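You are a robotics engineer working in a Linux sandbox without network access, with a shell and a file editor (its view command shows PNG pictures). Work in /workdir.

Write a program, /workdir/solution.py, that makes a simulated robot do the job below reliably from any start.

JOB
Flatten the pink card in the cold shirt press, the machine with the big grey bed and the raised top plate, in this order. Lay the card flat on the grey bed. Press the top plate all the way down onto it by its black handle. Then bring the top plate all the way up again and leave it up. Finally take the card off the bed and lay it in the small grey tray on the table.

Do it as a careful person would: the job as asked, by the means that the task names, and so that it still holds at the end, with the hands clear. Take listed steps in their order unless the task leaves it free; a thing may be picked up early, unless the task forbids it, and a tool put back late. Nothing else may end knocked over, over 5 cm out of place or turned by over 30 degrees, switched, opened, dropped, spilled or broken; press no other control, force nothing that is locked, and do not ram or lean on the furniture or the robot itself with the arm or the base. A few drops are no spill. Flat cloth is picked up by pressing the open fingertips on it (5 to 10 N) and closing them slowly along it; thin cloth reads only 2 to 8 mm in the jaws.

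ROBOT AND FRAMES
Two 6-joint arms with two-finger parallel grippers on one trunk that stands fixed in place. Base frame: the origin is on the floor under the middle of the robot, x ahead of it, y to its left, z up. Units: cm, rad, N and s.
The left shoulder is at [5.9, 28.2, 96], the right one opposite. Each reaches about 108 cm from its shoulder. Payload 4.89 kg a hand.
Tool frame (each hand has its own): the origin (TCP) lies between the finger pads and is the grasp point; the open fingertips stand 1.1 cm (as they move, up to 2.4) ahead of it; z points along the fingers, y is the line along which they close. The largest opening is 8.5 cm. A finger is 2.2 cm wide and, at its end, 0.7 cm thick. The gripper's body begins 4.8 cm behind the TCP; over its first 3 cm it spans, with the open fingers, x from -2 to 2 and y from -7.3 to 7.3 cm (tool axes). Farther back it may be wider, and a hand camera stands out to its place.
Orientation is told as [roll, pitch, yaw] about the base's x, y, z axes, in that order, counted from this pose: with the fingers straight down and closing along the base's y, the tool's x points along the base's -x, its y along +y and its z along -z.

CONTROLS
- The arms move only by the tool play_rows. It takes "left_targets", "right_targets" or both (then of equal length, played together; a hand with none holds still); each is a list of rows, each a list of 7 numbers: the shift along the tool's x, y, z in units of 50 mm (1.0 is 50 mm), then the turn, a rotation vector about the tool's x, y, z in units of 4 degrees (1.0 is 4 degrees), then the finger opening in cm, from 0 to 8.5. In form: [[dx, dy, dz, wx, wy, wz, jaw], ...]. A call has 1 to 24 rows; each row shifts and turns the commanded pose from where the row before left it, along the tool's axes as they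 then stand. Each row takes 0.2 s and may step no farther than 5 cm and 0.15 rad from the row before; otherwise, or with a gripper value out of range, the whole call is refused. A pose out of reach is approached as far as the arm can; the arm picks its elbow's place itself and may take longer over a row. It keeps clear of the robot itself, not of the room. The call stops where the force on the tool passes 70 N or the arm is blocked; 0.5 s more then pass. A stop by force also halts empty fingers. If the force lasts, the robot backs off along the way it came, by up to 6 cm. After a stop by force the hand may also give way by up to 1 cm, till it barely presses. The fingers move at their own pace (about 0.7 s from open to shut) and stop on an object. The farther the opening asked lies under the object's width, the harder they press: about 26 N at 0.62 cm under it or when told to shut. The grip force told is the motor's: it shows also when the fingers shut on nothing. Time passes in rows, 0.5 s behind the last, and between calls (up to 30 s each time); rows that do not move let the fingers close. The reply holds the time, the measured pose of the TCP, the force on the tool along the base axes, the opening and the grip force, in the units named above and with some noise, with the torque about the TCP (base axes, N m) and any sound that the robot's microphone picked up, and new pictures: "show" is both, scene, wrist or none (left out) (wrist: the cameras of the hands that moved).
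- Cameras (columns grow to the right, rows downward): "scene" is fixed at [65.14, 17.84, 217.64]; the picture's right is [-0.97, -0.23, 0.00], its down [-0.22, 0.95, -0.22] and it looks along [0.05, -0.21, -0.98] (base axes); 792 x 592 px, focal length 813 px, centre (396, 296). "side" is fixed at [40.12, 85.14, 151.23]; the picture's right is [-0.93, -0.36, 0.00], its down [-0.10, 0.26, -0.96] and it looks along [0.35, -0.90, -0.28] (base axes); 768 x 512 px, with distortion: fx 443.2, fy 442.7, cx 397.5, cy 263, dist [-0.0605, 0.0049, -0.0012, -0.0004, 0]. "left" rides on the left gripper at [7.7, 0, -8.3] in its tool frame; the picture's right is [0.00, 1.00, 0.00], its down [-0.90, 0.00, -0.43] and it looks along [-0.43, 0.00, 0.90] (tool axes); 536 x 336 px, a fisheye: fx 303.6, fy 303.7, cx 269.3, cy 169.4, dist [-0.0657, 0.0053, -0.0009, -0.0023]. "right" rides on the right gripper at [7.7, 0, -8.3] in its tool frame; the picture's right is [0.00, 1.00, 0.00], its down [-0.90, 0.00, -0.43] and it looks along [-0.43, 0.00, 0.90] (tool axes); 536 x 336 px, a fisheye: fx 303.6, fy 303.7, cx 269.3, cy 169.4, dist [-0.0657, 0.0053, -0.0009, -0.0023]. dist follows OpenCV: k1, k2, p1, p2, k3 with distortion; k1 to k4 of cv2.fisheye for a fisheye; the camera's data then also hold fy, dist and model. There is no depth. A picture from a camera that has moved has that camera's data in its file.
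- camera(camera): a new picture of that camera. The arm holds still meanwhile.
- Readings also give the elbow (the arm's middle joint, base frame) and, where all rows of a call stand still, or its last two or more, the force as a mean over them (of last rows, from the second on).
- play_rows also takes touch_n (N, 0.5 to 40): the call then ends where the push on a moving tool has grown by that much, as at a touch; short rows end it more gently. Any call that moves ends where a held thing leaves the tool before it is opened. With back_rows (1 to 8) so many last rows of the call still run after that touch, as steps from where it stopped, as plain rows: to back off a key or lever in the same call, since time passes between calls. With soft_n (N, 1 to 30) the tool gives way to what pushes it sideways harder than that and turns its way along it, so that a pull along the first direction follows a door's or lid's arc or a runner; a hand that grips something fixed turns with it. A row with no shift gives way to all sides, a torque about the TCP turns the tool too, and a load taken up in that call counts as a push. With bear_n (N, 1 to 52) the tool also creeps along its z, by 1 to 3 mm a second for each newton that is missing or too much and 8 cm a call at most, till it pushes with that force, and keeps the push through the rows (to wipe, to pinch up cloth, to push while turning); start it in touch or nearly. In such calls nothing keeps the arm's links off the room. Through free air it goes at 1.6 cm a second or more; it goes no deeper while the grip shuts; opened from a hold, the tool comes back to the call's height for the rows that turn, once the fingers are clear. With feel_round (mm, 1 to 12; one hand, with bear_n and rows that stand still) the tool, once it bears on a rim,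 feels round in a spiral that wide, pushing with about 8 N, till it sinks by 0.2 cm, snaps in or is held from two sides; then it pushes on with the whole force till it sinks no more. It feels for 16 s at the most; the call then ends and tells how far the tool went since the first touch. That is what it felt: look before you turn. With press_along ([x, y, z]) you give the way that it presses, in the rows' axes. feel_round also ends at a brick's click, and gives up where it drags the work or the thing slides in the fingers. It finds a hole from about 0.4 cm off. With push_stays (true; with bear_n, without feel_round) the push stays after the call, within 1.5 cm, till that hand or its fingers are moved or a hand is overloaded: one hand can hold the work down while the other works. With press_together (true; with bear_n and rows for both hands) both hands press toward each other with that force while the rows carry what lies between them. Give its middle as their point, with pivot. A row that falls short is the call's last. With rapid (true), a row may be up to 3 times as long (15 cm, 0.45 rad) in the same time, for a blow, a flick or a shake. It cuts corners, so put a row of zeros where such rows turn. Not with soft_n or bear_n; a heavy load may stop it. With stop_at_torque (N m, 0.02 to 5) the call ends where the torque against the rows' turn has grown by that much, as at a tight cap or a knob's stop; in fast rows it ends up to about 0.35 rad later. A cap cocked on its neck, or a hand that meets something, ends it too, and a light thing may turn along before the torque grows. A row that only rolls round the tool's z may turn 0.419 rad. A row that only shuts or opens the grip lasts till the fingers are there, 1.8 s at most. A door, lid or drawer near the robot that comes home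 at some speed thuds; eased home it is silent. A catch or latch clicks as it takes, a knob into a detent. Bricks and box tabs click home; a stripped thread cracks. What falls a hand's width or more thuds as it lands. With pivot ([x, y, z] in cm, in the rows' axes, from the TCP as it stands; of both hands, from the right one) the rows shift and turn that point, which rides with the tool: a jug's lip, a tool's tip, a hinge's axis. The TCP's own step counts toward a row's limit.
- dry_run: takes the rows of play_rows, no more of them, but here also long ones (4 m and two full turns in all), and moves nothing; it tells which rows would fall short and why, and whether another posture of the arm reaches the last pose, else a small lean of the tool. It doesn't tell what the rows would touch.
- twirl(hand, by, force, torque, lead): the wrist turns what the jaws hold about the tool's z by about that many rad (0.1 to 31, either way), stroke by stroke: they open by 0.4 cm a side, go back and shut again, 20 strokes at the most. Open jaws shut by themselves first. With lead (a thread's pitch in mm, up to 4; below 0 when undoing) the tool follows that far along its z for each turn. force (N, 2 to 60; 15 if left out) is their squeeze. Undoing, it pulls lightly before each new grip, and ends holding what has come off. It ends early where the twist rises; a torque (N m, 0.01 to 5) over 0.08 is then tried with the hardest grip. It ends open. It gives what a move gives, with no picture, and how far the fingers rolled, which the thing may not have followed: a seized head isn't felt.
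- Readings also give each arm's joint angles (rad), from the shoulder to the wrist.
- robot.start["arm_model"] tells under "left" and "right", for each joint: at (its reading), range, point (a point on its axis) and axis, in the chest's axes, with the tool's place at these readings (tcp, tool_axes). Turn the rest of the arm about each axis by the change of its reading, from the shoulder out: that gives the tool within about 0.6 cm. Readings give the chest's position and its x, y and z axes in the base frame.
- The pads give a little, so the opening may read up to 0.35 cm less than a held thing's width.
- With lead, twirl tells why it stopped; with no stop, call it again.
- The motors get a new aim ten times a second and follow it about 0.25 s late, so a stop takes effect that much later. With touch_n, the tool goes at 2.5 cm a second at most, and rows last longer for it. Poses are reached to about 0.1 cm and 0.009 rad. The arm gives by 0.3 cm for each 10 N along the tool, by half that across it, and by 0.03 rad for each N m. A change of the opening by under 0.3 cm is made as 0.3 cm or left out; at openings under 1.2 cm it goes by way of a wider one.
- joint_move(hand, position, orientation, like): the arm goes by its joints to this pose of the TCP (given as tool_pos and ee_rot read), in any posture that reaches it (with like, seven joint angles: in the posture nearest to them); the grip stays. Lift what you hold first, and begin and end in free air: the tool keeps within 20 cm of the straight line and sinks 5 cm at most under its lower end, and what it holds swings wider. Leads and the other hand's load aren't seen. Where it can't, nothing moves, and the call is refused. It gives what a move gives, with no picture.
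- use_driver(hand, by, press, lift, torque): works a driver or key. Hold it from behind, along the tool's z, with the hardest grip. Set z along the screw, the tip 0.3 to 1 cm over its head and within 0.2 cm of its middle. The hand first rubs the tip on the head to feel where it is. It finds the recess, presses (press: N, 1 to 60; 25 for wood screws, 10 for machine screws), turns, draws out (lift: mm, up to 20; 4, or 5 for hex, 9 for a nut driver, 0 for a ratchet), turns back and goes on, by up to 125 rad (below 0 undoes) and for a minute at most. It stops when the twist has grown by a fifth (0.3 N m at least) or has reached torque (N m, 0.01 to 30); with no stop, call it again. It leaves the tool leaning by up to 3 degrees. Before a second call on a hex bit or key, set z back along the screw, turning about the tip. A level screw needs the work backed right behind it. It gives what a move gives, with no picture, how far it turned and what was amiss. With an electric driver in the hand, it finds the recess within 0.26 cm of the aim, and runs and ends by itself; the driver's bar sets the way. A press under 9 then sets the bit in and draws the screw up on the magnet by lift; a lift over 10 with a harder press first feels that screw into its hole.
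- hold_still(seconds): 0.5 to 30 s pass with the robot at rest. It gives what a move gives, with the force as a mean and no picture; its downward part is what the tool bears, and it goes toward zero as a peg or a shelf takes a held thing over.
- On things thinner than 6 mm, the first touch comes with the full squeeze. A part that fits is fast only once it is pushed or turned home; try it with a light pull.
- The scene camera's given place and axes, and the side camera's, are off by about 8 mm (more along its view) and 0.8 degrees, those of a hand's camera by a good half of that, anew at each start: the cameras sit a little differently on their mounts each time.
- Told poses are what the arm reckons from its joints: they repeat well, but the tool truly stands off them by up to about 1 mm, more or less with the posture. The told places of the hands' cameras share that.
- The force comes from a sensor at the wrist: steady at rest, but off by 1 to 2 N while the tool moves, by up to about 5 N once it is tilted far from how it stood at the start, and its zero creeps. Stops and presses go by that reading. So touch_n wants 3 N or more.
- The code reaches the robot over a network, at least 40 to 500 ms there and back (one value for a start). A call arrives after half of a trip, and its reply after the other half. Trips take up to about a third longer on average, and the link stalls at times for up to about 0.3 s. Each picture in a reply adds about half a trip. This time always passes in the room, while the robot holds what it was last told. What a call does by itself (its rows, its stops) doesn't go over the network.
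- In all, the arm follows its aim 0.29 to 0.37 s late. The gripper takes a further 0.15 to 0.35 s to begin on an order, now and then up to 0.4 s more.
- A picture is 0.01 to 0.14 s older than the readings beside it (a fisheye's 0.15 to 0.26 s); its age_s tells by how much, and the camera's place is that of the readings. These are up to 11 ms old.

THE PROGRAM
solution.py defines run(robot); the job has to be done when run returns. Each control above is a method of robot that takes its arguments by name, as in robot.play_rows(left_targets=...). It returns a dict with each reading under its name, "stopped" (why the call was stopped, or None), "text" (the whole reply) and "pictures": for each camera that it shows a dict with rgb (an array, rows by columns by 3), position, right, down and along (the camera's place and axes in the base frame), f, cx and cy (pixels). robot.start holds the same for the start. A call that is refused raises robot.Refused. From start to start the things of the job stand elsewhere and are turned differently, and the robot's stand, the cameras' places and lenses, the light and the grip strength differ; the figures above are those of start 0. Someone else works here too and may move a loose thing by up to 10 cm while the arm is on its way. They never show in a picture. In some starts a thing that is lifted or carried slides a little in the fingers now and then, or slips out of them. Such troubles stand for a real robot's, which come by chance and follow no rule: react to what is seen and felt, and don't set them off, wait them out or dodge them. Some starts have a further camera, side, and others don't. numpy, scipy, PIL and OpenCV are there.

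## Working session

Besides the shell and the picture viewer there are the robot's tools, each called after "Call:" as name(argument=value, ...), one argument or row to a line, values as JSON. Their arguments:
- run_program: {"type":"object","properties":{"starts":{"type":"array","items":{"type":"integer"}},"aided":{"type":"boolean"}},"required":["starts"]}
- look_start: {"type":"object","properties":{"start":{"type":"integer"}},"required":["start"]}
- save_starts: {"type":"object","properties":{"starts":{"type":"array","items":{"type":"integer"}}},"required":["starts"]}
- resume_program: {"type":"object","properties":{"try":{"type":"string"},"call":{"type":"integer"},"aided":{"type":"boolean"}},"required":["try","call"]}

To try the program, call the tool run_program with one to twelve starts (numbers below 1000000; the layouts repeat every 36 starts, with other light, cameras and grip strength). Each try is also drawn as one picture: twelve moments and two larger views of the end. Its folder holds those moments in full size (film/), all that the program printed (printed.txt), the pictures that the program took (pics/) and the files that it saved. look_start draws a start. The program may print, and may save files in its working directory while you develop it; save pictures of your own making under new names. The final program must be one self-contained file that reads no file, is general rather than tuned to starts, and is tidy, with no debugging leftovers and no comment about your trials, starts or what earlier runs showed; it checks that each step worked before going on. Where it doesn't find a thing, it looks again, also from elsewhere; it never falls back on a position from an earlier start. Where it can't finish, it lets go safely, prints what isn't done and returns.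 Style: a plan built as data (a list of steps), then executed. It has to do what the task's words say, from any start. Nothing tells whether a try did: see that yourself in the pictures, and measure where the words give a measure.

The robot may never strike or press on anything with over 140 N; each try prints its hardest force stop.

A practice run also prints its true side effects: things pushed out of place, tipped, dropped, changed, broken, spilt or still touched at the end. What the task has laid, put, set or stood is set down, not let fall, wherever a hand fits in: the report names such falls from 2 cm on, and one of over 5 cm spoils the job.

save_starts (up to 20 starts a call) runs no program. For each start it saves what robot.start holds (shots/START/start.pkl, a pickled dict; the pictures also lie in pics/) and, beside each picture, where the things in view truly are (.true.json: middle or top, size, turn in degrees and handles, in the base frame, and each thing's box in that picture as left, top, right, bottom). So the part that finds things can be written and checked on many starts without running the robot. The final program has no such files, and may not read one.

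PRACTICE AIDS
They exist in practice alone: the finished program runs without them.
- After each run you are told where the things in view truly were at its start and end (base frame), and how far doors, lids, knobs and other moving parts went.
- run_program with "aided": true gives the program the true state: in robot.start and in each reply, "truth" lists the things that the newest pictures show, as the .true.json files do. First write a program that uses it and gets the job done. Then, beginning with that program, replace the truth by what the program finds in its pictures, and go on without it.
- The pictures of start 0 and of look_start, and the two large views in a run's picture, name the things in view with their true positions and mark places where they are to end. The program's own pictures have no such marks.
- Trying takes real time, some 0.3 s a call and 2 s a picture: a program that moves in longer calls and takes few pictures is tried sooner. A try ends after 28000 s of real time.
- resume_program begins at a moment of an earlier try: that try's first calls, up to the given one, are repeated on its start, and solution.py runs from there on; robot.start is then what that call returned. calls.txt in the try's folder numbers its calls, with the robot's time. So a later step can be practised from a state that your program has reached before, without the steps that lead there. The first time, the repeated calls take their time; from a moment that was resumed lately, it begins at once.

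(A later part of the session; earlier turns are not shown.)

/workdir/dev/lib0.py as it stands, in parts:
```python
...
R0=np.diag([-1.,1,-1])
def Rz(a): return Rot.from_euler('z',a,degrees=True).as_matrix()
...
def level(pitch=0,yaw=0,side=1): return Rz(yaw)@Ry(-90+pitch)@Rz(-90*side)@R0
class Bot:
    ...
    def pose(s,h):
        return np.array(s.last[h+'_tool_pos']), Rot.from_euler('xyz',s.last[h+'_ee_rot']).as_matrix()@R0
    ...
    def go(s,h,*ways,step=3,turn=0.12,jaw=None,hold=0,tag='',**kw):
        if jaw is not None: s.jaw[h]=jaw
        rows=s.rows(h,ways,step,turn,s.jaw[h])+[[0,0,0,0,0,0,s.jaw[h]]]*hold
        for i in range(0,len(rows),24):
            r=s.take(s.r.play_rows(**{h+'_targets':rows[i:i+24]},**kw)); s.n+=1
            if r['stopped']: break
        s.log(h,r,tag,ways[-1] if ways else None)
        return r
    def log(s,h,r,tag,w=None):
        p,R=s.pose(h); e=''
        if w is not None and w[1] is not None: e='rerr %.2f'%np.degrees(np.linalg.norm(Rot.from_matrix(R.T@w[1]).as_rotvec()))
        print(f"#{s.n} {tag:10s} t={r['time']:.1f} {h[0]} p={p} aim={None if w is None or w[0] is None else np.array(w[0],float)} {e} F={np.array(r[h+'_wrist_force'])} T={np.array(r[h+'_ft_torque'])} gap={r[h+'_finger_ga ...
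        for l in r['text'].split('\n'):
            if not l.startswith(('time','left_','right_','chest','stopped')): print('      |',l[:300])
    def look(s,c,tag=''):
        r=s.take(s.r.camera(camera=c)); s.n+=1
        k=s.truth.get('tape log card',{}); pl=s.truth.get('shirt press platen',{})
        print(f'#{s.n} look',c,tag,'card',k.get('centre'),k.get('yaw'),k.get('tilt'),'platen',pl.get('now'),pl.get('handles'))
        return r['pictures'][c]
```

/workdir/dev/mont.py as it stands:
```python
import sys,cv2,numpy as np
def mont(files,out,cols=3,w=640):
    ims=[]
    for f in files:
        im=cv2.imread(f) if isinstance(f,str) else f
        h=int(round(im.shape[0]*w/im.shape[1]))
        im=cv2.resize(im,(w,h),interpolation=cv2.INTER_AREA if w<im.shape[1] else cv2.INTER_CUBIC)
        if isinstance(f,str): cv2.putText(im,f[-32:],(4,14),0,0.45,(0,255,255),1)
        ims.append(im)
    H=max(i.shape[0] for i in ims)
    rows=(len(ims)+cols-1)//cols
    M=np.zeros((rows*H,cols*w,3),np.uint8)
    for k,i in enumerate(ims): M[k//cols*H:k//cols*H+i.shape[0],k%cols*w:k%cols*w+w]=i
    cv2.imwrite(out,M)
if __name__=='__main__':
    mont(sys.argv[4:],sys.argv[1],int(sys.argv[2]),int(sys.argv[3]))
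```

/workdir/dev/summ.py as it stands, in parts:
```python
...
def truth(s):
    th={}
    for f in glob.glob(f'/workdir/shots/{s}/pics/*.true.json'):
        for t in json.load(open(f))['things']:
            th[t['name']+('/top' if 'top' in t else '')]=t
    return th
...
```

Call:
run_program(
  starts=[2],
  aided=true,
)

```text
start 2: the program ran to its end; ended at 27 s after 16 calls; force stops 0; side effects: none; picture: runs/003_start2/film.png
truly, at the start (base frame, cm): tape log card middle [62.5, 8.1, 86.1], turned -10.0 degrees; shirt press bed top [87.0, -1.0, 95.0], turned -90.0 degrees; shirt press platen middle [95.1, -1.0, 117.4], turned to 55.0 degrees (shut 0.0, open 55.0); blank badge tray top [63.0, -20.0, 86.3], turned -90.0 degrees; blank badge tray middle [63.0, -20.0, 87.0], turned -90.0 degrees; old notes cassette middle [64.0, -37.0, 86.4], turned -85.0 degrees; badge press lever middle [92.5, -41.0, 126.8], turned to -0.0 degrees (shut 0.0, open 60.0)
truly, at the end (base frame, cm): tape log card middle [62.0, 4.6, 86.1], turned -11.0 degrees; shirt press bed top [87.0, -1.0, 95.0], turned -90.0 degrees; shirt press platen middle [95.1, -1.0, 117.4], turned to 55.0 degrees (shut 0.0, open 55.0); blank badge tray top [63.0, -20.0, 86.3], turned -90.0 degrees; blank badge tray middle [63.0, -20.0, 87.0], turned -90.0 degrees; old notes cassette middle [64.0, -37.0, 86.4], turned -85.0 degrees; badge press lever middle [92.5, -41.0, 126.8], turned to -0.0 degrees (shut 0.0, open 60.0)
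truly, parts that move: shirt press platen turns from 0 (shut) to 55 (open) degrees: 55 at the start, 55 to 55 on the way, 55 at the end; badge press lever turns from 0 (shut) to 60 (open) degrees: -0 at the start, -0 to -0 on the way, -0 at the end
row's line, as far along as the tool got
#6 still      t=11.2 l p=[61.54  8.04 88.37] aim=None  F=[-0.1  0.   0.3] T=[ 0.01 -0.01  0.  ] gap=4.51 g=0.4 stop=None
      | left joints allow a turn about the tool's z of: [4.014, -1.92]
#7 bear       t=13.3 l p=[61.55  8.04 88.36] aim=None  F=[-0.9  0.4  4.8] T=[0.05 0.04 0.  ] gap=4.56 g=0.1 stop=None
      | left joints allow a turn about the tool's z of: [4.014, -1.92]
time: 13.3
left_tool_pos: [61.55, 8.04, 88.36]
left_ee_rot: [-0.002, -0.002, 0.697]
left_wrist_force: [-0.9, 0.4, 4.8]
left_mean force: [-0.98, 0.31, 5.4]
left_ft_torque: [0.05, 0.04, 0.0]
left_finger_gap: 4.56
left_gripper_force: 0.1
left_joint angles: [0.342, 0.501, 0.0, 1.627, 2.129, 1.571, 1.037]
left_elbow: [25.0, 34.5, 133.3]
right_tool_pos: [51.23, -28.18, 122.96]
right_ee_rot: [0.0, 0.0, 0.002]
right_wrist_force: [-0.1, -0.1, 0.3]
right_mean force: [-0.09, -0.09, 0.25]
right_ft_torque: [0.02, -0.01, 0.0]
right_finger_gap: 8.52
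right_gripper_force: 0.1
right_joint angles: [0.009, -0.066, 0.0, 1.412, 1.346, 1.571, 0.009]
right_elbow: [3.19, -41.31, 138.39]
left joints allow a turn about the tool's z of: [4.014, -1.92]
chest position: [-0.0, -0.0, 96.02]
chest axes: [[1.0, 0.0, 0.0001], [0.0, 1.0, 0.0], [-0.0001, 0.0, 1.0]]
#8 still      t=15.1 l p=[61.55  8.04 88.36] aim=None  F=[-1.1  0.2  4.9] T=[0.07 0.02 0.01] gap=4.56 g=0.4 stop=None
      | left joints allow a turn about the tool's z of: [4.014, -1.92]
#9 turn       t=20.8 l p=[61.06  8.05 88.35] aim=[61.    8.04 88.36] rerr 0.20 F=[-1.8 -0.6  4.8] T=[ 0.06 -0.08  0.07] gap=4.56 g=1.1 stop=None
      | left joints allow a turn about the tool's z of: [2.618, -3.316]
#10 look left  card [62.8, 8.2, 86.1] -11.0 0 platen 55.0 [[88.5, -1.0, 141.1]]
#11 look side  card [62.8, 8.2, 86.1] -11.0 0 platen 55.0 [[88.5, -1.0, 141.1]]
#12 drag       t=23.8 l p=[60.09  4.17 88.34] aim=[60.06  4.05 88.35]  F=[0.6 2.9 5.8] T=[ 0.06 -0.03 -0.01] gap=4.56 g=0.7 stop=None
      | left joints allow a turn about the tool's z of: [2.618, -3.316]
#13 look left  card [62.0, 4.7, 86.1] -11.0 0 platen 55.0 [[88.5, -1.0, 141.1]]
#14 up         t=26.5 l p=[ 58.1    4.04 102.11] aim=[ 58.09   4.17 102.34] rerr 0.20 F=[-0.2  0.4 -0.8] T=[-0.04 -0.02 -0.03] gap=4.51 g=0.1 stop=None
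      | left joints allow a turn about the tool's z of: [3.491, -2.618]
#15 look left  card [62.0, 4.6, 86.1] -11.0 0 platen 55.0 [[88.5, -1.0, 141.1]]
#16 look scene  card [62.0, 4.6, 86.1] -11.0 0 platen 55.0 [[88.5, -1.0, 141.1]]
```

```bash
cd /workdir; ls runs/003_start2 runs/003_start2/pics; grep -v "joints allow" runs/003_start2/printed.txt | head -50 | cut -c1-420; cat runs/003_start2/calls.txt | cut -c1-150; python3 dev/mont.py dev/m1.png 3 640 $(ls runs/003_start2/pics/*.png | grep -v 000_)
```

```text
runs/003_start2:
calls.txt
film
film.png
pics
printed.txt
solution.py

runs/003_start2/pics:
000_left.json
000_left.png
000_right.json
000_right.png
000_scene.json
000_scene.png
000_side.json
000_side.png
002_left.json
002_left.png
005_left.json
005_left.png
013_left.json
013_left.png
014_side.json
014_side.png
016_left.json
016_left.png
019_left.json
019_left.png
020_scene.json
020_scene.png
#1 above      t=3.1 l p=[ 60.46   8.07 102.15] aim=[ 60.5   8.1 102.1] rerr 0.17 F=[-0.2 -0.3 -0.1] T=[ 0.05 -0.02 -0.01] gap=8.52 g=0.1 stop=None
#2 look left  card [62.5, 8.1, 86.1] -10.0 0 platen 55.0 [[88.5, -1.0, 141.1]]
{'position': array([ 52.81,   8.05, 110.4 ]), 'right': array([-0.,  1.,  0.]), 'down': array([0.9 , 0.  , 0.43]), 'along': array([ 0.43,  0.  , -0.9 ]), 'f': 303.6, 'cx': 269.3, 'cy': 169.4, 'fy': 303.7, 'dist': array([-0.07,  0.01, -0.  , -0.  ]), 'model': 'fisheye', 'age_s': 0.244}
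turn by -80.0
#3 pre        t=6.3 l p=[61.51  8.13 91.1 ] aim=[61.5  8.1 91.1] rerr 0.13 F=[-0.3 -0.3 -0.1] T=[ 0.07 -0.05 -0.02] gap=4.51 g=0.0 stop=None
#4 look left  card [62.5, 8.1, 86.1] -10.0 0 platen 55.0 [[88.5, -1.0, 141.1]]
#5 touch      t=9.4 l p=[61.54  8.04 88.37] aim=[61.5  8.1 86.1] rerr 0.13 F=[ 0.1 -0.2  1.1] T=[0.04 0.01 0.  ] gap=4.51 g=0.6 stop=stopped in row 9 (left hand): the force on the tool changed by as much as was asked; the commanded pose now lies on the row's line, as far along as the tool got
time: 9.4
left_tool_pos: [61.54, 8.04, 88.37]
left_ee_rot: [-0.002, 0.0, 0.697]
left_wrist_force: [0.1, -0.2, 1.1]
left_ft_torque: [0.04, 0.01, 0.0]
left_finger_gap: 4.51
left_gripper_force: 0.6
left_joint angles: [0.34, 0.501, 0.0, 1.627, 2.129, 1.571, 1.037]
left_elbow: [25.0, 34.5, 133.3]
right_tool_pos: [51.24, -28.18, 122.96]
right_ee_rot: [0.0, 0.0, 0.002]
right_wrist_force: [-0.1, -0.1, 0.3]
right_ft_torque: [0.01, -0.01, 0.01]
right_finger_gap: 8.52
right_gripper_force: 0.0
right_joint angles: [0.009, -0.066, 0.0, 1.412, 1.346, 1.571, 0.009]
right_elbow: [3.19, -41.31, 138.39]
chest position: [0.01, -0.0, 96.02]
chest axes: [[1.0, 0.0, 0.0], [0.0, 1.0, 0.0], [0.0, 0.0, 1.0]]
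stopped in row 9 (left hand): the force on the tool changed by as much as was asked; the commanded pose now lies on the row's line, as far along as the tool got
#6 still      t=11.2 l p=[61.54  8.04 88.37] aim=None  F=[-0.1  0.   0.3] T=[ 0.01 -0.01  0.  ] gap=4.51 g=0.4 stop=None
#7 bear       t=13.3 l p=[61.55  8.04 88.36] aim=None  F=[-0.9  0.4  4.8] T=[0.05 0.04 0.  ] gap=4.56 g=0.1 stop=None
time: 13.3
left_tool_pos: [61.55, 8.04, 88.36]
left_ee_rot: [-0.002, -0.002, 0.697]
left_wrist_force: [-0.9, 0.4, 4.8]
left_mean force: [-0.98, 0.31, 5.4]
left_ft_torque: [0.05, 0.04, 0.0]
left_finger_gap: 4.56
left_gripper_force: 0.1
left_joint angles: [0.342, 0.501, 0.0, 1.627, 2.129, 1.571, 1.037]
left_elbow: [25.0, 34.5, 133.3]
right_tool_pos: [51.23, -28.18, 122.96]
right_ee_rot: [0.0, 0.0, 0.002]
right_wrist_force: [-0.1, -0.1, 0.3]
right_mean force: [-0.09, -0.09, 0.25]
right_ft_torque: [0.02, -0.01, 0.0]
right_finger_gap: 8.52
right_gripper_force: 0.1
right_joint angles: [0.009, -0.066, 0.0, 1.412, 1.346, 1.571, 0.009]
right_elbow: [3.19, -41.31, 138.39]
chest position: [-0.0, -0.0, 96.02]
chest axes: [[1.0, 0.0, 0.0001], [0.0, 1.0, 0.0], [-0.0001, 0.0, 1.0]]
1 3.1 s play_rows
2 3.4 s camera
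3 6.3 s play_rows
4 6.6 s camera
5 9.4 s play_rows
6 11.2 s play_rows
7 13.3 s play_rows
8 15.1 s play_rows
9 20.8 s play_rows
10 21.0 s camera
11 21.4 s camera
12 23.8 s play_rows
13 24.1 s camera
14 26.5 s play_rows
15 26.8 s camera
16 27.1 s camera
```

View /workdir/dev/m1.png

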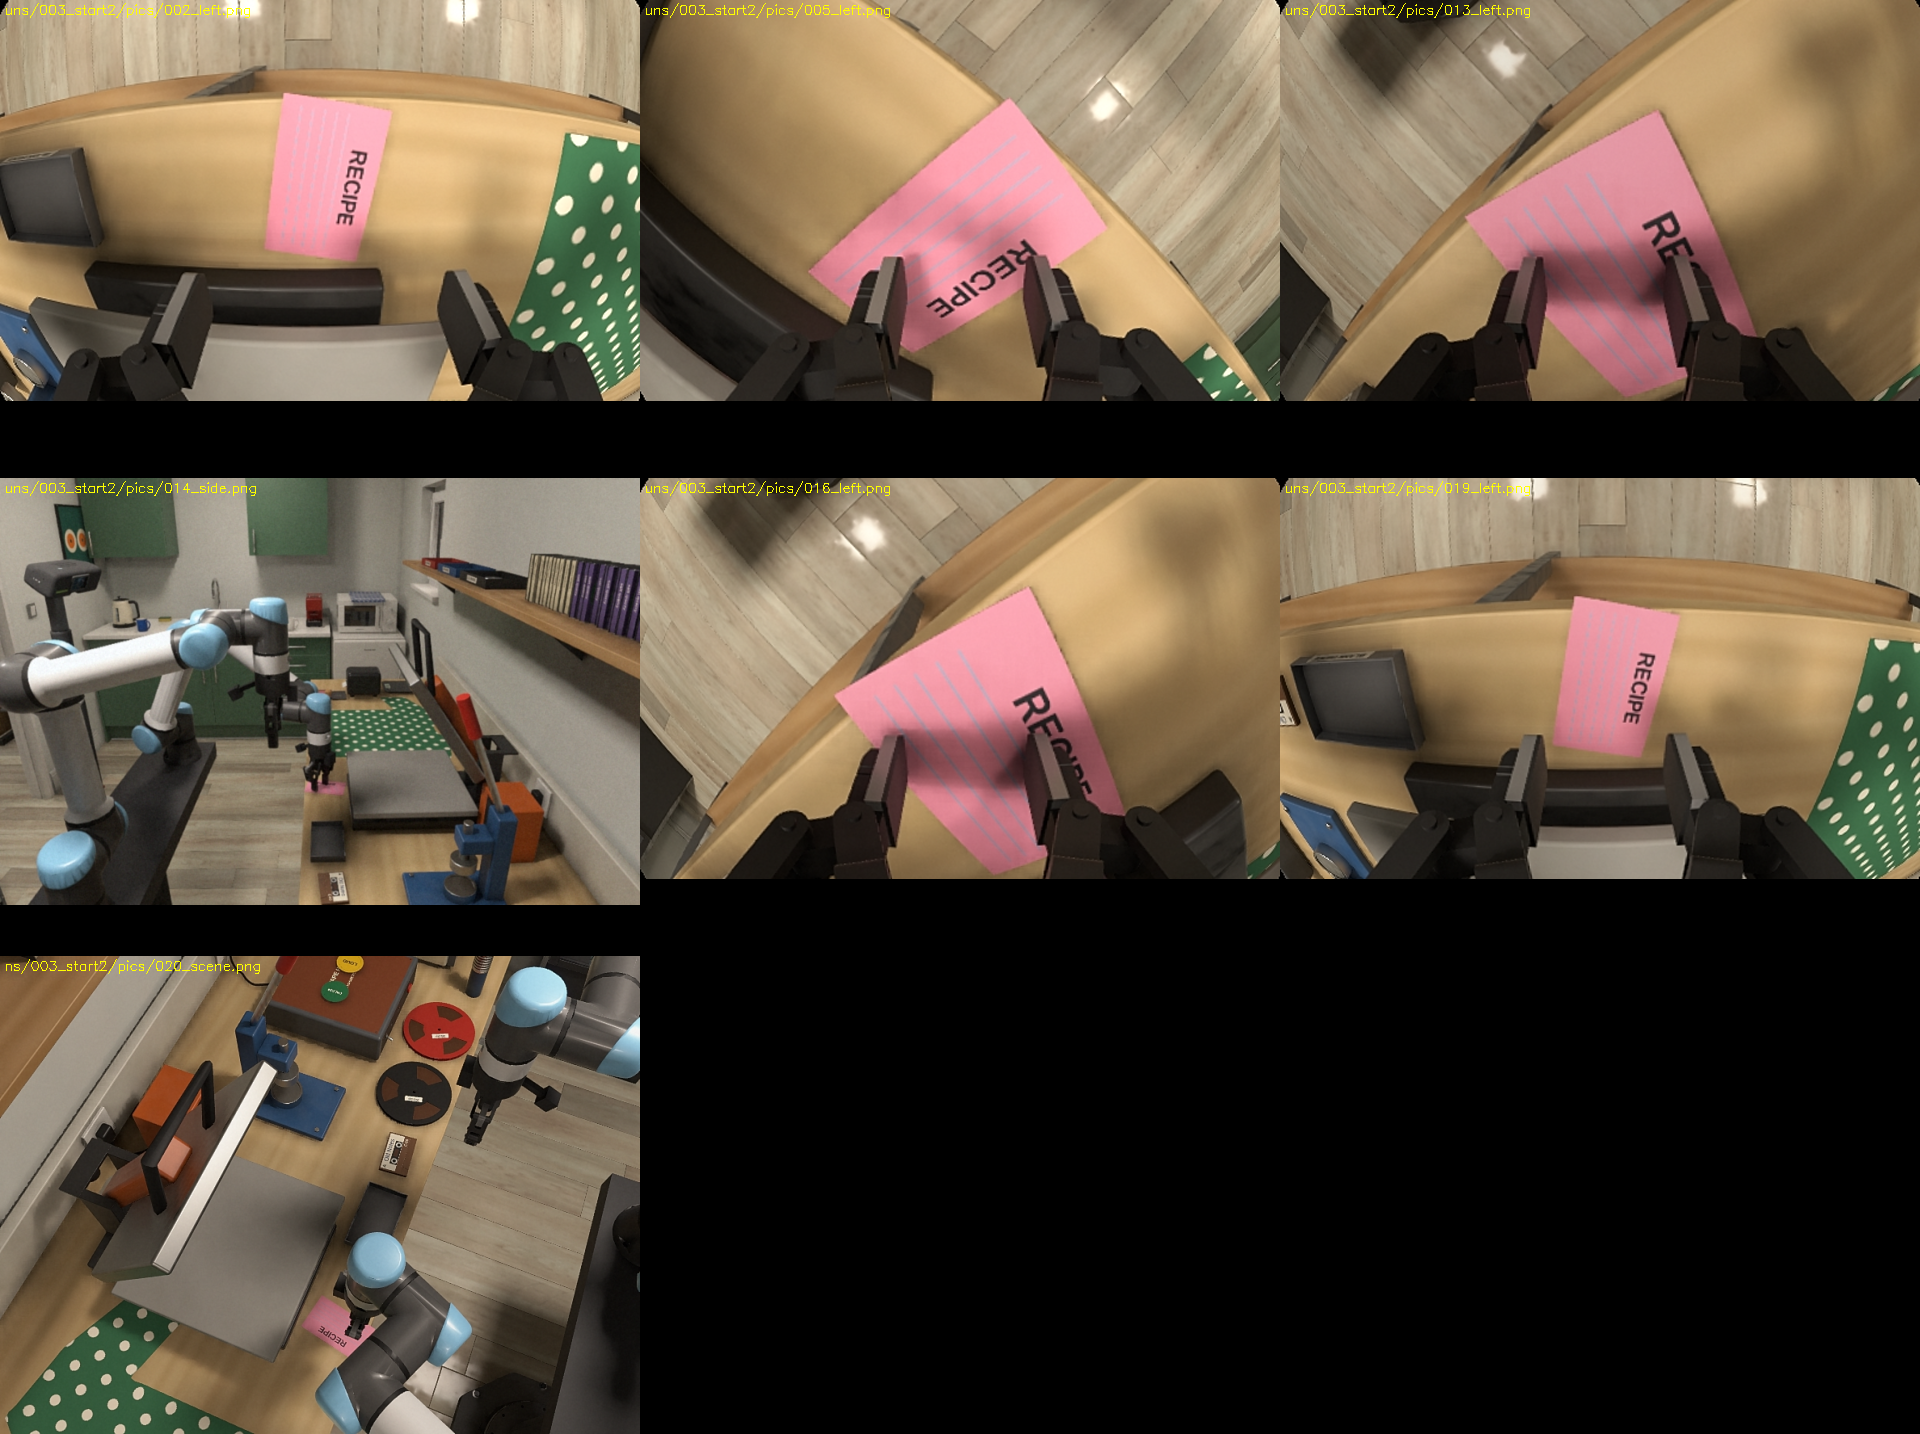

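```bash
cd /workdir; sed -i "s/('time','left_','right_','chest','stopped')/('time','left','right','chest','stopped')/; s/stop={r\['stopped'\]}/stop={(r['stopped'] or '')[:90]}/" dev/lib0.py
cat > dev/exp2.py <<'E'
def run(robot):
    b=Bot(robot); L='left'
    def card():
        k=b.truth['tape log card']; return np.array(k['centre']),(k['yaw']+180)%180-90
    c,yaw=card()
    b.go(L,(c+[-2,0,16],R0),tag='above')
    for N,jaw,dy in ((6,8.5,0),(15,8.5,0),(3,8.5,0),(6,8.5,3),(6,7.0,0)):
        b.look(L); c,yaw=card()
        Q=Rz(yaw)@R0; d=-25 if yaw>0 else 25
        print('== N',N,'jaw',jaw,'turn',d,'yaw',yaw)
        b.go(L,((c[0],c[1],90),Q),jaw=jaw,hold=3,tag='pre')
        r=b.go(L,((c[0],c[1],86),Q),step=0.4,touch_n=3,tag='touch')
        b.go(L,hold=6,bear_n=N,tag='bear')
        p,_=b.pose(L)
        b.go(L,(p+[0,dy,0],Rz(yaw+d)@R0),step=0.6,turn=0.04,bear_n=N,tag='turn')
        p,_=b.pose(L)
        b.go(L,(p+[0,0,3],None),tag='up')
    b.look(L); c,yaw=card()
    print('== edge push')
    # push at the +y end of the far long edge towards the robot
    u=Rz(yaw)@[0,1,0]; n=Rz(yaw)@[1,0,0]
    q=c+u*5+n*5.6
    b.go(L,((q[0],q[1],91),Rz(yaw)@R0),jaw=0,hold=5,tag='pre')
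    r=b.go(L,((q[0],q[1],86),None),step=0.4,touch_n=3,tag='touch')
    p,_=b.pose(L)
    b.go(L,(p-n*2.5,None),step=0.4,bear_n=2,tag='push')
    b.look(L)
    p,_=b.pose(L)
    b.go(L,(p+[0,0,10],None),tag='up')
    b.look(L)
E
cat dev/lib0.py dev/exp2.py > solution.py
```

```text
(no output)
```

Call:
run_program(
  starts=[0],
  aided=true,
)

```text
start 0: the program ran to its end; ended at 74 s after 38 calls; force stops 0; side effects: none; picture: runs/004_start0/film.png
truly, at the start (base frame, cm): tape log card middle [62.2, 7.9, 86.1], turned -89.0 degrees; shirt press bed top [87.0, 4.0, 95.0], turned -90.0 degrees; shirt press platen middle [95.1, 4.0, 117.4], turned to 55.0 degrees (shut 0.0, open 55.0); blank badge tray top [63.0, -15.0, 86.3], turned -90.0 degrees; old notes cassette middle [64.0, -32.0, 86.4], turned -85.0 degrees; blank badge tray middle [63.0, -15.0, 87.0], turned -90.0 degrees; badge press lever middle [92.5, -36.0, 126.8], turned to -0.0 degrees (shut 0.0, open 60.0); scrap tape reel middle [66.0, -49.0, 86.5], turned 15.0 degrees
truly, at the end (base frame, cm): tape log card middle [62.0, 10.1, 86.1], turned -105.0 degrees; shirt press bed top [87.0, 4.0, 95.0], turned -90.0 degrees; shirt press platen middle [95.1, 4.0, 117.4], turned to 55.0 degrees (shut 0.0, open 55.0); blank badge tray top [63.0, -15.0, 86.3], turned -90.0 degrees; blank badge tray middle [63.0, -15.0, 87.0], turned -90.0 degrees; old notes cassette middle [64.0, -32.0, 86.4], turned -85.0 degrees; badge press lever middle [92.5, -36.0, 126.8], turned to -0.0 degrees (shut 0.0, open 60.0); scrap tape reel middle [66.0, -49.0, 86.5], turned 15.0 degrees
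truly, parts that move: shirt press platen turns from 0 (shut) to 55 (open) degrees: 55 at the start, 55 to 55 on the way, 55 at the end; badge press lever turns from 0 (shut) to 60 (open) degrees: -0 at the start, -0 to -0 on the way, -0 at the end
7 l p=[62.35  7.73 89.99] aim=[62.3  7.7 90. ] rerr 0.08 F=[0.1 0.6 0.4] T=[-0.1   0.01  0.  ] gap=8.51 g=0.1 stop=
#22 touch      t=45.4 l p=[62.24  7.7  87.31] aim=[62.3  7.7 86. ] rerr 0.08 F=[-0.1  0.8  1. ] T=[-0.1  0.   0. ] gap=8.51 g=0.3 stop=stopped in row 9 (left hand): the force on the tool changed by as much as was asked; the c
#23 bear       t=47.6 l p=[62.25  7.69 87.29] aim=None  F=[-1.2  1.6  6.7] T=[-0.11  0.06  0.  ] gap=8.56 g=0.4 stop=
#24 turn       t=50.9 l p=[62.24 10.57 87.26] aim=[62.25 10.69 87.29] rerr 0.46 F=[-0.9 -1.9  6.3] T=[-0.04  0.06  0.09] gap=8.56 g=0.6 stop=
#25 up         t=52.0 l p=[62.23 10.7  90.01] aim=[62.24 10.57 90.26]  F=[-0.4  0.7 -0.3] T=[-0.1  -0.06  0.  ] gap=8.51 g=0.0 stop=
#26 look left  card [62.1, 10.2, 86.1] -107.0 0 platen 55.0 [[88.5, 4.0, 141.1]]
== N 6 jaw 7.0 turn 25 yaw -17.0
#27 pre        t=54.4 l p=[62.15 10.13 90.  ] aim=[62.1 10.2 90. ] rerr 0.30 F=[-0.3  0.6 -0.4] T=[-0.09 -0.04  0.01] gap=7.04 g=0.0 stop=
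#28 touch      t=56.9 l p=[62.02 10.17 87.84] aim=[62.1 10.2 86. ] rerr 0.18 F=[0.2 0.2 1.6] T=[-0.04  0.03  0.03] gap=7.04 g=0.0 stop=stopped in row 8 (left hand): the force on the tool changed by as much as was asked; the c
#29 bear       t=59.3 l p=[62.01 10.15 87.8 ] aim=None  F=[-1.5  0.9  6.8] T=[-0.03  0.02  0.02] gap=7.08 g=1.5 stop=
#30 turn       t=62.7 l p=[62.07 10.14 87.81] aim=[62.01 10.15 87.8 ] rerr 0.29 F=[-1.5  0.8  6.9] T=[-0.07 -0.01 -0.09] gap=7.13 g=2.1 stop=
#31 up         t=64.0 l p=[62.01 10.14 90.6 ] aim=[62.07 10.14 90.81]  F=[-0.3  0.9 -0.2] T=[-0.14 -0.06  0.  ] gap=7.04 g=0.1 stop=
#32 look left  card [62.0, 10.1, 86.1] -105.0 0 platen 55.0 [[88.5, 4.0, 141.1]]
== edge push
#33 pre        t=67.4 l p=[67.91 13.3  90.9 ] aim=[68.7  13.48 91.  ] rerr 2.19 F=[-29.1  -4.9  -0.6] T=[ 0.09 -1.22  1.02] gap=0.0 g=19.0 stop=
#34 touch      t=68.8 l p=[67.99 13.39 90.82] aim=[68.7  13.48 86.  ]  F=[-6.   0.6  0.5] T=[-0.01 -0.3   0.23] gap=0.0 g=18.2 stop=stopped in row 2 (left hand): the force on the tool changed by as much as was asked; the c
#35 push       t=71.2 l p=[65.58 13.91 90.31] aim=[65.58 14.04 90.82]  F=[0.6 0.2 0.4] T=[-0.04  0.1   0.01] gap=0.0 g=18.5 stop=
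#36 look left  card [62.0, 10.1, 86.1] -105.0 0 platen 55.0 [[88.5, 4.0, 141.1]]
#37 up         t=73.6 l p=[ 65.52  13.94 100.34] aim=[ 65.58  13.91 100.31]  F=[ 0.8  0.9 -0.8] T=[-0.16  0.09 -0.01] gap=0.0 g=18.9 stop=
#38 look left  card [62.0, 10.1, 86.1] -105.0 0 platen 55.0 [[88.5, 4.0, 141.1]]
```

```bash
cd /workdir; cat $(ls -d runs/* | tail -1)/printed.txt | cut -c1-200
```

```text
#1 above      t=3.0 l p=[ 60.15   7.82 102.11] aim=[ 60.2   7.9 102.1] rerr 0.16 F=[ 0.4  1.1 -0.5] T=[-0.17  0.05  0.  ] gap=8.51 g=0.1 stop=
#2 look left  card [62.2, 7.9, 86.1] -89.0 0 platen 55.0 [[88.5, 4.0, 141.1]]
== N 6 jaw 8.5 turn -25 yaw 1.0
#3 pre        t=6.3 l p=[62.21  7.93 90.02] aim=[62.2  7.9 90. ] rerr 0.18 F=[-0.4  0.5  0. ] T=[-0.07 -0.07  0.01] gap=8.51 g=0.1 stop=
#4 touch      t=9.1 l p=[62.23  7.95 87.3 ] aim=[62.2  7.9 86. ] rerr 0.18 F=[0.  0.8 1.5] T=[-0.12  0.04  0.01] gap=8.51 g=0.1 stop=stopped in row 9 (left hand): the force on the tool changed by as m
#5 bear       t=11.3 l p=[62.23  7.94 87.28] aim=None  F=[-1.2  1.2  6.6] T=[-0.07  0.03  0.01] gap=8.56 g=0.3 stop=
#6 turn       t=14.6 l p=[62.32  7.91 87.29] aim=[62.23  7.94 87.28] rerr 0.46 F=[-1.3  1.4  5.9] T=[-0.09  0.05  0.13] gap=8.56 g=0.2 stop=
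#7 up         t=15.8 l p=[62.28  7.93 90.01] aim=[62.32  7.91 90.29]  F=[ 0.1  0.3 -0.8] T=[-0.04  0.    0.  ] gap=8.51 g=0.1 stop=
#8 look left  card [62.3, 7.9, 86.1] -103.0 0 platen 55.0 [[88.5, 4.0, 141.1]]
== N 15 jaw 8.5 turn 25 yaw -13.0
#9 pre        t=18.4 l p=[62.29  7.91 90.02] aim=[62.3  7.9 90. ] rerr 0.42 F=[-0.4  0.9 -0.1] T=[-0.12 -0.06 -0.01] gap=8.51 g=0.0 stop=
#10 touch      t=21.2 l p=[62.28  7.89 87.33] aim=[62.3  7.9 86. ] rerr 0.24 F=[1.  0.6 1. ] T=[-0.11  0.13  0.02] gap=8.51 g=0.1 stop=stopped in row 9 (left hand): the force on the tool changed by as
#11 bear       t=23.4 l p=[62.28  7.86 87.28] aim=None  F=[-3.1  2.5 15.5] T=[-0.12  0.15 -0.01] gap=8.56 g=0.1 stop=
#12 turn       t=26.6 l p=[62.46  7.87 87.05] aim=[62.28  7.86 87.28] rerr 0.50 F=[ 1.3  1.3 13.5] T=[ 0.14  0.02 -0.27] gap=8.81 g=3.4 stop=
#13 up         t=27.8 l p=[62.24  7.85 89.38] aim=[62.46  7.87 90.05]  F=[-0.1  0.9 -0.8] T=[-0.13 -0.03  0.  ] gap=8.51 g=0.0 stop=stopped in row 1 (left hand): the held thing left the tool; the comm
#14 look left  card [62.3, 7.8, 86.1] -96.0 0 platen 55.0 [[88.5, 4.0, 141.1]]
== N 3 jaw 8.5 turn 25 yaw -6.0
#15 pre        t=30.6 l p=[62.26  7.76 90.02] aim=[62.3  7.8 90. ] rerr 0.41 F=[ 0.2  0.9 -0.8] T=[-0.14  0.01  0.  ] gap=8.51 g=0.0 stop=
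#16 touch      t=33.4 l p=[62.31  7.77 87.32] aim=[62.3  7.8 86. ] rerr 0.46 F=[0.2 1.  0.5] T=[-0.17 -0.01  0.  ] gap=8.51 g=0.0 stop=stopped in row 9 (left hand): the force on the tool changed by as
#17 bear       t=35.6 l p=[62.31  7.77 87.31] aim=None  F=[-0.4  1.6  2.5] T=[-0.23 -0.01  0.01] gap=8.51 g=0.2 stop=
#18 turn       t=38.8 l p=[62.32  7.79 87.31] aim=[62.31  7.77 87.31] rerr 0.12 F=[0.3 0.9 5.1] T=[-0.06  0.1  -0.13] gap=8.51 g=0.5 stop=
#19 up         t=40.0 l p=[62.31  7.83 90.12] aim=[62.32  7.79 90.31]  F=[ 0.3  0.8 -0.3] T=[-0.13  0.03  0.  ] gap=8.51 g=0.0 stop=
#20 look left  card [62.3, 7.7, 86.1] -87.0 0 platen 55.0 [[88.5, 4.0, 141.1]]
== N 6 jaw 8.5 turn -25 yaw 3.0
#21 pre        t=42.7 l p=[62.35  7.73 89.99] aim=[62.3  7.7 90. ] rerr 0.08 F=[0.1 0.6 0.4] T=[-0.1   0.01  0.  ] gap=8.51 g=0.1 stop=
#22 touch      t=45.4 l p=[62.24  7.7  87.31] aim=[62.3  7.7 86. ] rerr 0.08 F=[-0.1  0.8  1. ] T=[-0.1  0.   0. ] gap=8.51 g=0.3 stop=stopped in row 9 (left hand): the force on the tool changed by as
#23 bear       t=47.6 l p=[62.25  7.69 87.29] aim=None  F=[-1.2  1.6  6.7] T=[-0.11  0.06  0.  ] gap=8.56 g=0.4 stop=
#24 turn       t=50.9 l p=[62.24 10.57 87.26] aim=[62.25 10.69 87.29] rerr 0.46 F=[-0.9 -1.9  6.3] T=[-0.04  0.06  0.09] gap=8.56 g=0.6 stop=
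#25 up         t=52.0 l p=[62.23 10.7  90.01] aim=[62.24 10.57 90.26]  F=[-0.4  0.7 -0.3] T=[-0.1  -0.06  0.  ] gap=8.51 g=0.0 stop=
#26 look left  card [62.1, 10.2, 86.1] -107.0 0 platen 55.0 [[88.5, 4.0, 141.1]]
== N 6 jaw 7.0 turn 25 yaw -17.0
#27 pre        t=54.4 l p=[62.15 10.13 90.  ] aim=[62.1 10.2 90. ] rerr 0.30 F=[-0.3  0.6 -0.4] T=[-0.09 -0.04  0.01] gap=7.04 g=0.0 stop=
#28 touch      t=56.9 l p=[62.02 10.17 87.84] aim=[62.1 10.2 86. ] rerr 0.18 F=[0.2 0.2 1.6] T=[-0.04  0.03  0.03] gap=7.04 g=0.0 stop=stopped in row 8 (left hand): the force on the tool changed by as
#29 bear       t=59.3 l p=[62.01 10.15 87.8 ] aim=None  F=[-1.5  0.9  6.8] T=[-0.03  0.02  0.02] gap=7.08 g=1.5 stop=
#30 turn       t=62.7 l p=[62.07 10.14 87.81] aim=[62.01 10.15 87.8 ] rerr 0.29 F=[-1.5  0.8  6.9] T=[-0.07 -0.01 -0.09] gap=7.13 g=2.1 stop=
#31 up         t=64.0 l p=[62.01 10.14 90.6 ] aim=[62.07 10.14 90.81]  F=[-0.3  0.9 -0.2] T=[-0.14 -0.06  0.  ] gap=7.04 g=0.1 stop=
#32 look left  card [62.0, 10.1, 86.1] -105.0 0 platen 55.0 [[88.5, 4.0, 141.1]]
== edge push
#33 pre        t=67.4 l p=[67.91 13.3  90.9 ] aim=[68.7  13.48 91.  ] rerr 2.19 F=[-29.1  -4.9  -0.6] T=[ 0.09 -1.22  1.02] gap=0.0 g=19.0 stop=
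#34 touch      t=68.8 l p=[67.99 13.39 90.82] aim=[68.7  13.48 86.  ]  F=[-6.   0.6  0.5] T=[-0.01 -0.3   0.23] gap=0.0 g=18.2 stop=stopped in row 2 (left hand): the force on the tool changed by as mu
#35 push       t=71.2 l p=[65.58 13.91 90.31] aim=[65.58 14.04 90.82]  F=[0.6 0.2 0.4] T=[-0.04  0.1   0.01] gap=0.0 g=18.5 stop=
#36 look left  card [62.0, 10.1, 86.1] -105.0 0 platen 55.0 [[88.5, 4.0, 141.1]]
#37 up         t=73.6 l p=[ 65.52  13.94 100.34] aim=[ 65.58  13.91 100.31]  F=[ 0.8  0.9 -0.8] T=[-0.16  0.09 -0.01] gap=0.0 g=18.9 stop=
#38 look left  card [62.0, 10.1, 86.1] -105.0 0 platen 55.0 [[88.5, 4.0, 141.1]]
```

```bash
cd /workdir; cat > dev/exp3.py <<'E'
def run(robot):
    b=Bot(robot); L='left'; Rr='right'
    def card():
        k=b.truth['tape log card']; return np.array(k['centre']),(k['yaw']+180)%180-90
    c,yaw=card()
    bed=np.array(b.truth['shirt press bed/top']['top']); edge=bed[0]-31
    b.go(L,(c+[-2,0,16],R0),tag='above')
    b.look(L); c,yaw=card()
    # drag to the turning place
    b.go(L,((c[0],c[1],91),R0),jaw=3,hold=3,tag='pre')
    b.go(L,((c[0],c[1],86),R0),step=0.4,touch_n=3,tag='touch')
    b.go(L,hold=3,bear_n=6,tag='bear')
    p,_=b.pose(L)
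    b.go(L,((edge+4.8,bed[1]+2,p[2]),None),step=0.6,bear_n=6,tag='drag')
    p,_=b.pose(L)
    b.go(L,(p+[0,0,3],None),tag='up')
    b.look(L); c,yaw=card()
    g=yaw+90 if yaw<0 else yaw-90
    sgn=1 if yaw<0 else -1
    print('cage: card yaw',yaw,'grip yaw',g)
    b.go(L,((c[0],c[1],90),Rz(g)@R0),jaw=8.5,hold=3,tag='pre')
    b.look(L)
    b.go(L,((c[0],c[1],86),None),step=0.4,touch_n=3,tag='touch')
    p,_=b.pose(L)
    b.go(L,(p,Rz(sgn*103)@R0),turn=0.06,bear_n=2,tag='cage')
    b.look(L)
    p,_=b.pose(L)
    b.go(L,(p,Rz(sgn*90)@R0),((edge+1.1-0.45,p[1],p[2]),None),step=0.4,turn=0.06,bear_n=2,tag='push')
    b.look(L)
    p,_=b.pose(L)
    b.go(L,(p+[0.4,0,0],None),(p+[0.4,0,4],None),step=1,tag='up')
    b.go(L,((edge+2,p[1]+6,112),R0),tag='watch')
    b.look(L); c,yaw=card()
    H=level(0,0,-1)
    b.go(Rr,((edge-12,-20,110),level(45,0,-1)),((edge-10,c[1]-4,90),H),((edge-7,c[1],86.2),H),jaw=3,tag='pregrip')
    b.look(L); b.look('side'); b.look(Rr)
    b.go(Rr,((edge-2.9,c[1],86.2),H),step=0.5,touch_n=4,tag='in')
    b.go(Rr,jaw=0,hold=5,tag='close')
    b.look(L); b.look(Rr)
    p,_=b.pose(Rr)
    b.go(Rr,(p+[0,0,3],None),step=1,tag='lift')
    b.go(L,((edge+6,bed[1]+10,120),R0),tag='watch')
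    b.go(Rr,(p+[2,0,14],level(15,0,-1)),step=2,tag='lift')
    b.look(L); b.look('side')
    T=level(25,0,-1); reach=c[0]+3.8-p[0]
    far=np.array([bed[0]-17+12.5,bed[1],95])
    q=far-T[:,2]*reach
    b.go(Rr,(q+[0,0,2],T),step=2,tag='over')
    b.go(Rr,(q+[0,0,-1],T),step=0.3,touch_n=3,tag='down')
    b.look(L); b.look('side')
    b.go(Rr,jaw=1.5,hold=5,tag='open')
    b.look(L)
    p,_=b.pose(Rr)
    b.go(Rr,(p+[-4,0,0],None),step=0.5,tag='out')
    b.look(L); b.look('side')
    b.go(Rr,(p+[-20,-15,3],None),((48,-30,105),None),tag='away')
    c,yaw=card()
    b.go(L,((c[0]-6,c[1],108),R0),jaw=4,tag='above')
    b.look(L)
    b.go(L,((c[0]-1,c[1],99),R0),tag='pre')
    b.go(L,((c[0]-1,c[1],95),R0),step=0.4,touch_n=3,tag='touch')
    b.look('side')
    b.go(L,hold=3,bear_n=6,tag='bear')
    p,_=b.pose(L)
    b.go(L,(p+[-2,0,0],None),step=0.5,bear_n=6,tag='drag')
    b.look(L)
    p,_=b.pose(L)
    b.go(L,(p+[0,0,3],None),(p+[-15,0,12],None),tag='up')
    b.look(L)
E
cat dev/lib0.py dev/exp3.py > solution.py
```

```text
(no output)
```

Call:
run_program(
  starts=[2],
  aided=true,
)

```text
start 2: the program ran to its end; ended at 89 s after 53 calls; force stops 0; side effects: none; picture: runs/005_start2/film.png
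truly, at the start (base frame, cm): tape log card middle [62.5, 8.1, 86.1], turned -10.0 degrees; shirt press bed top [87.0, -1.0, 95.0], turned -90.0 degrees; shirt press platen middle [95.1, -1.0, 117.4], turned to 55.0 degrees (shut 0.0, open 55.0); blank badge tray top [63.0, -20.0, 86.3], turned -90.0 degrees; blank badge tray middle [63.0, -20.0, 87.0], turned -90.0 degrees; old notes cassette middle [64.0, -37.0, 86.4], turned -85.0 degrees; badge press lever middle [92.5, -41.0, 126.8], turned to -0.0 degrees (shut 0.0, open 60.0)
truly, at the end (base frame, cm): tape log card middle [76.4, -1.0, 95.1], turned -91.0 degrees; shirt press bed top [87.0, -1.0, 95.0], turned -90.0 degrees; shirt press platen middle [95.1, -1.0, 117.4], turned to 55.0 degrees (shut 0.0, open 55.0); blank badge tray top [63.0, -20.0, 86.3], turned -90.0 degrees; old notes cassette middle [64.0, -37.0, 86.4], turned -85.0 degrees; blank badge tray middle [63.0, -20.0, 87.0], turned -90.0 degrees; scrap tape reel middle [66.0, -54.0, 86.5], turned 15.0 degrees
truly, parts that move: shirt press platen turns from 0 (shut) to 55 (open) degrees: 55 at the start, 55 to 55 on the way, 55 at the end; badge press lever turns from 0 (shut) to 60 (open) degrees: -0 at the start, -0 to -0 on the way, -0 at the end; badge press ram slides from 0 (shut) to 52 (open) mm: 0 at the start, 0 to 0 on the way, 0 at the end
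[88.5, -1.0, 141.1]]
#33 look side  card [59.0, 1.9, 99.1] -90.0 15 platen 55.0 [[88.5, -1.0, 141.1]]
#34 over       t=62.1 r p=[ 75.39  -0.92 100.26] aim=[ 75.41  -1.   100.3 ] rerr 0.28 F=[-3.3  1.1 -2.2] T=[-0.15 -0.47 -0.13] gap=0.24 g=29.9 stop=
#35 down       t=64.9 r p=[75.4  -1.02 98.25] aim=[75.41 -1.   97.3 ] rerr 0.22 F=[-2.9  0.9 -1.9] T=[-0.12 -0.45 -0.12] gap=0.24 g=29.6 stop=stopped in row 9 (right hand): the force on the tool changed by as much as was asked; the 
#36 look left  card [79.0, -1.1, 96.6] -90.0 25 platen 55.0 [[88.5, -1.0, 141.1]]
#37 look side  card [79.0, -1.1, 96.6] -90.0 25 platen 55.0 [[88.5, -1.0, 141.1]]
#38 open       t=68.0 r p=[75.39 -1.03 98.24] aim=None  F=[-2.7  1.  -2.1] T=[-0.13 -0.44 -0.13] gap=1.49 g=0.1 stop=
#39 look left  card [78.9, -1.1, 96.2] -90.0 20 platen 55.0 [[88.5, -1.0, 141.1]]
#40 out        t=70.8 r p=[71.45 -1.   98.21] aim=[71.39 -1.03 98.24]  F=[-2.6  0.7 -2.1] T=[-0.12 -0.43 -0.1 ] gap=1.49 g=0.1 stop=
#41 look left  card [78.4, -1.1, 95.1] -91.0 0 platen 55.0 [[88.5, -1.0, 141.1]]
#42 look side  card [78.4, -1.1, 95.1] -91.0 0 platen 55.0 [[88.5, -1.0, 141.1]]
#43 away       t=75.7 r p=[ 48.13 -30.03 104.87] aim=[ 48. -30. 105.]  F=[-3.1  1.1 -2.2] T=[-0.16 -0.47 -0.13] gap=1.49 g=0.1 stop=
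#44 above      t=78.0 l p=[ 72.4   -1.14 108.04] aim=[ 72.4  -1.1 108. ] rerr 0.13 F=[ 0.1 -0.2 -0.3] T=[ 0.03  0.01 -0.02] gap=3.96 g=0.1 stop=
#45 look left  card [78.4, -1.1, 95.1] -91.0 0 platen 55.0 [[88.5, -1.0, 141.1]]
#46 pre        t=80.1 l p=[77.44 -1.06 99.03] aim=[77.4 -1.1 99. ] rerr 0.06 F=[-0.8 -0.1  0.1] T=[ 0.03 -0.12  0.02] gap=4.01 g=0.1 stop=
#47 touch      t=82.1 l p=[77.43 -1.08 97.42] aim=[77.4 -1.1 95. ] rerr 0.06 F=[-0.7 -0.3  0.6] T=[ 0.04 -0.14  0.04] gap=4.01 g=0.0 stop=stopped in row 7 (left hand): the force on the tool changed by as much as was asked; the c
#48 look side  card [78.4, -1.1, 95.1] -91.0 0 platen 55.0 [[88.5, -1.0, 141.1]]
#49 bear       t=84.0 l p=[77.43 -1.08 97.41] aim=None  F=[-1.   0.   6.8] T=[ 0.05 -0.11  0.03] gap=4.01 g=0.0 stop=
#50 drag       t=85.8 l p=[75.5  -1.03 97.43] aim=[75.43 -1.08 97.41]  F=[ 2.4 -0.4  5. ] T=[0.06 0.11 0.02] gap=4.01 g=0.3 stop=
#51 look left  card [76.5, -1.0, 95.1] -91.0 0 platen 55.0 [[88.5, -1.0, 141.1]]
#52 up         t=88.5 l p=[ 60.53  -1.07 109.18] aim=[ 60.5   -1.03 109.43]  F=[ 0.2 -0.3 -0.4] T=[ 0.06  0.02 -0.01] gap=4.01 g=0.0 stop=
#53 look left  card [76.4, -1.0, 95.1] -91.0 0 platen 55.0 [[88.5, -1.0, 141.1]]
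```

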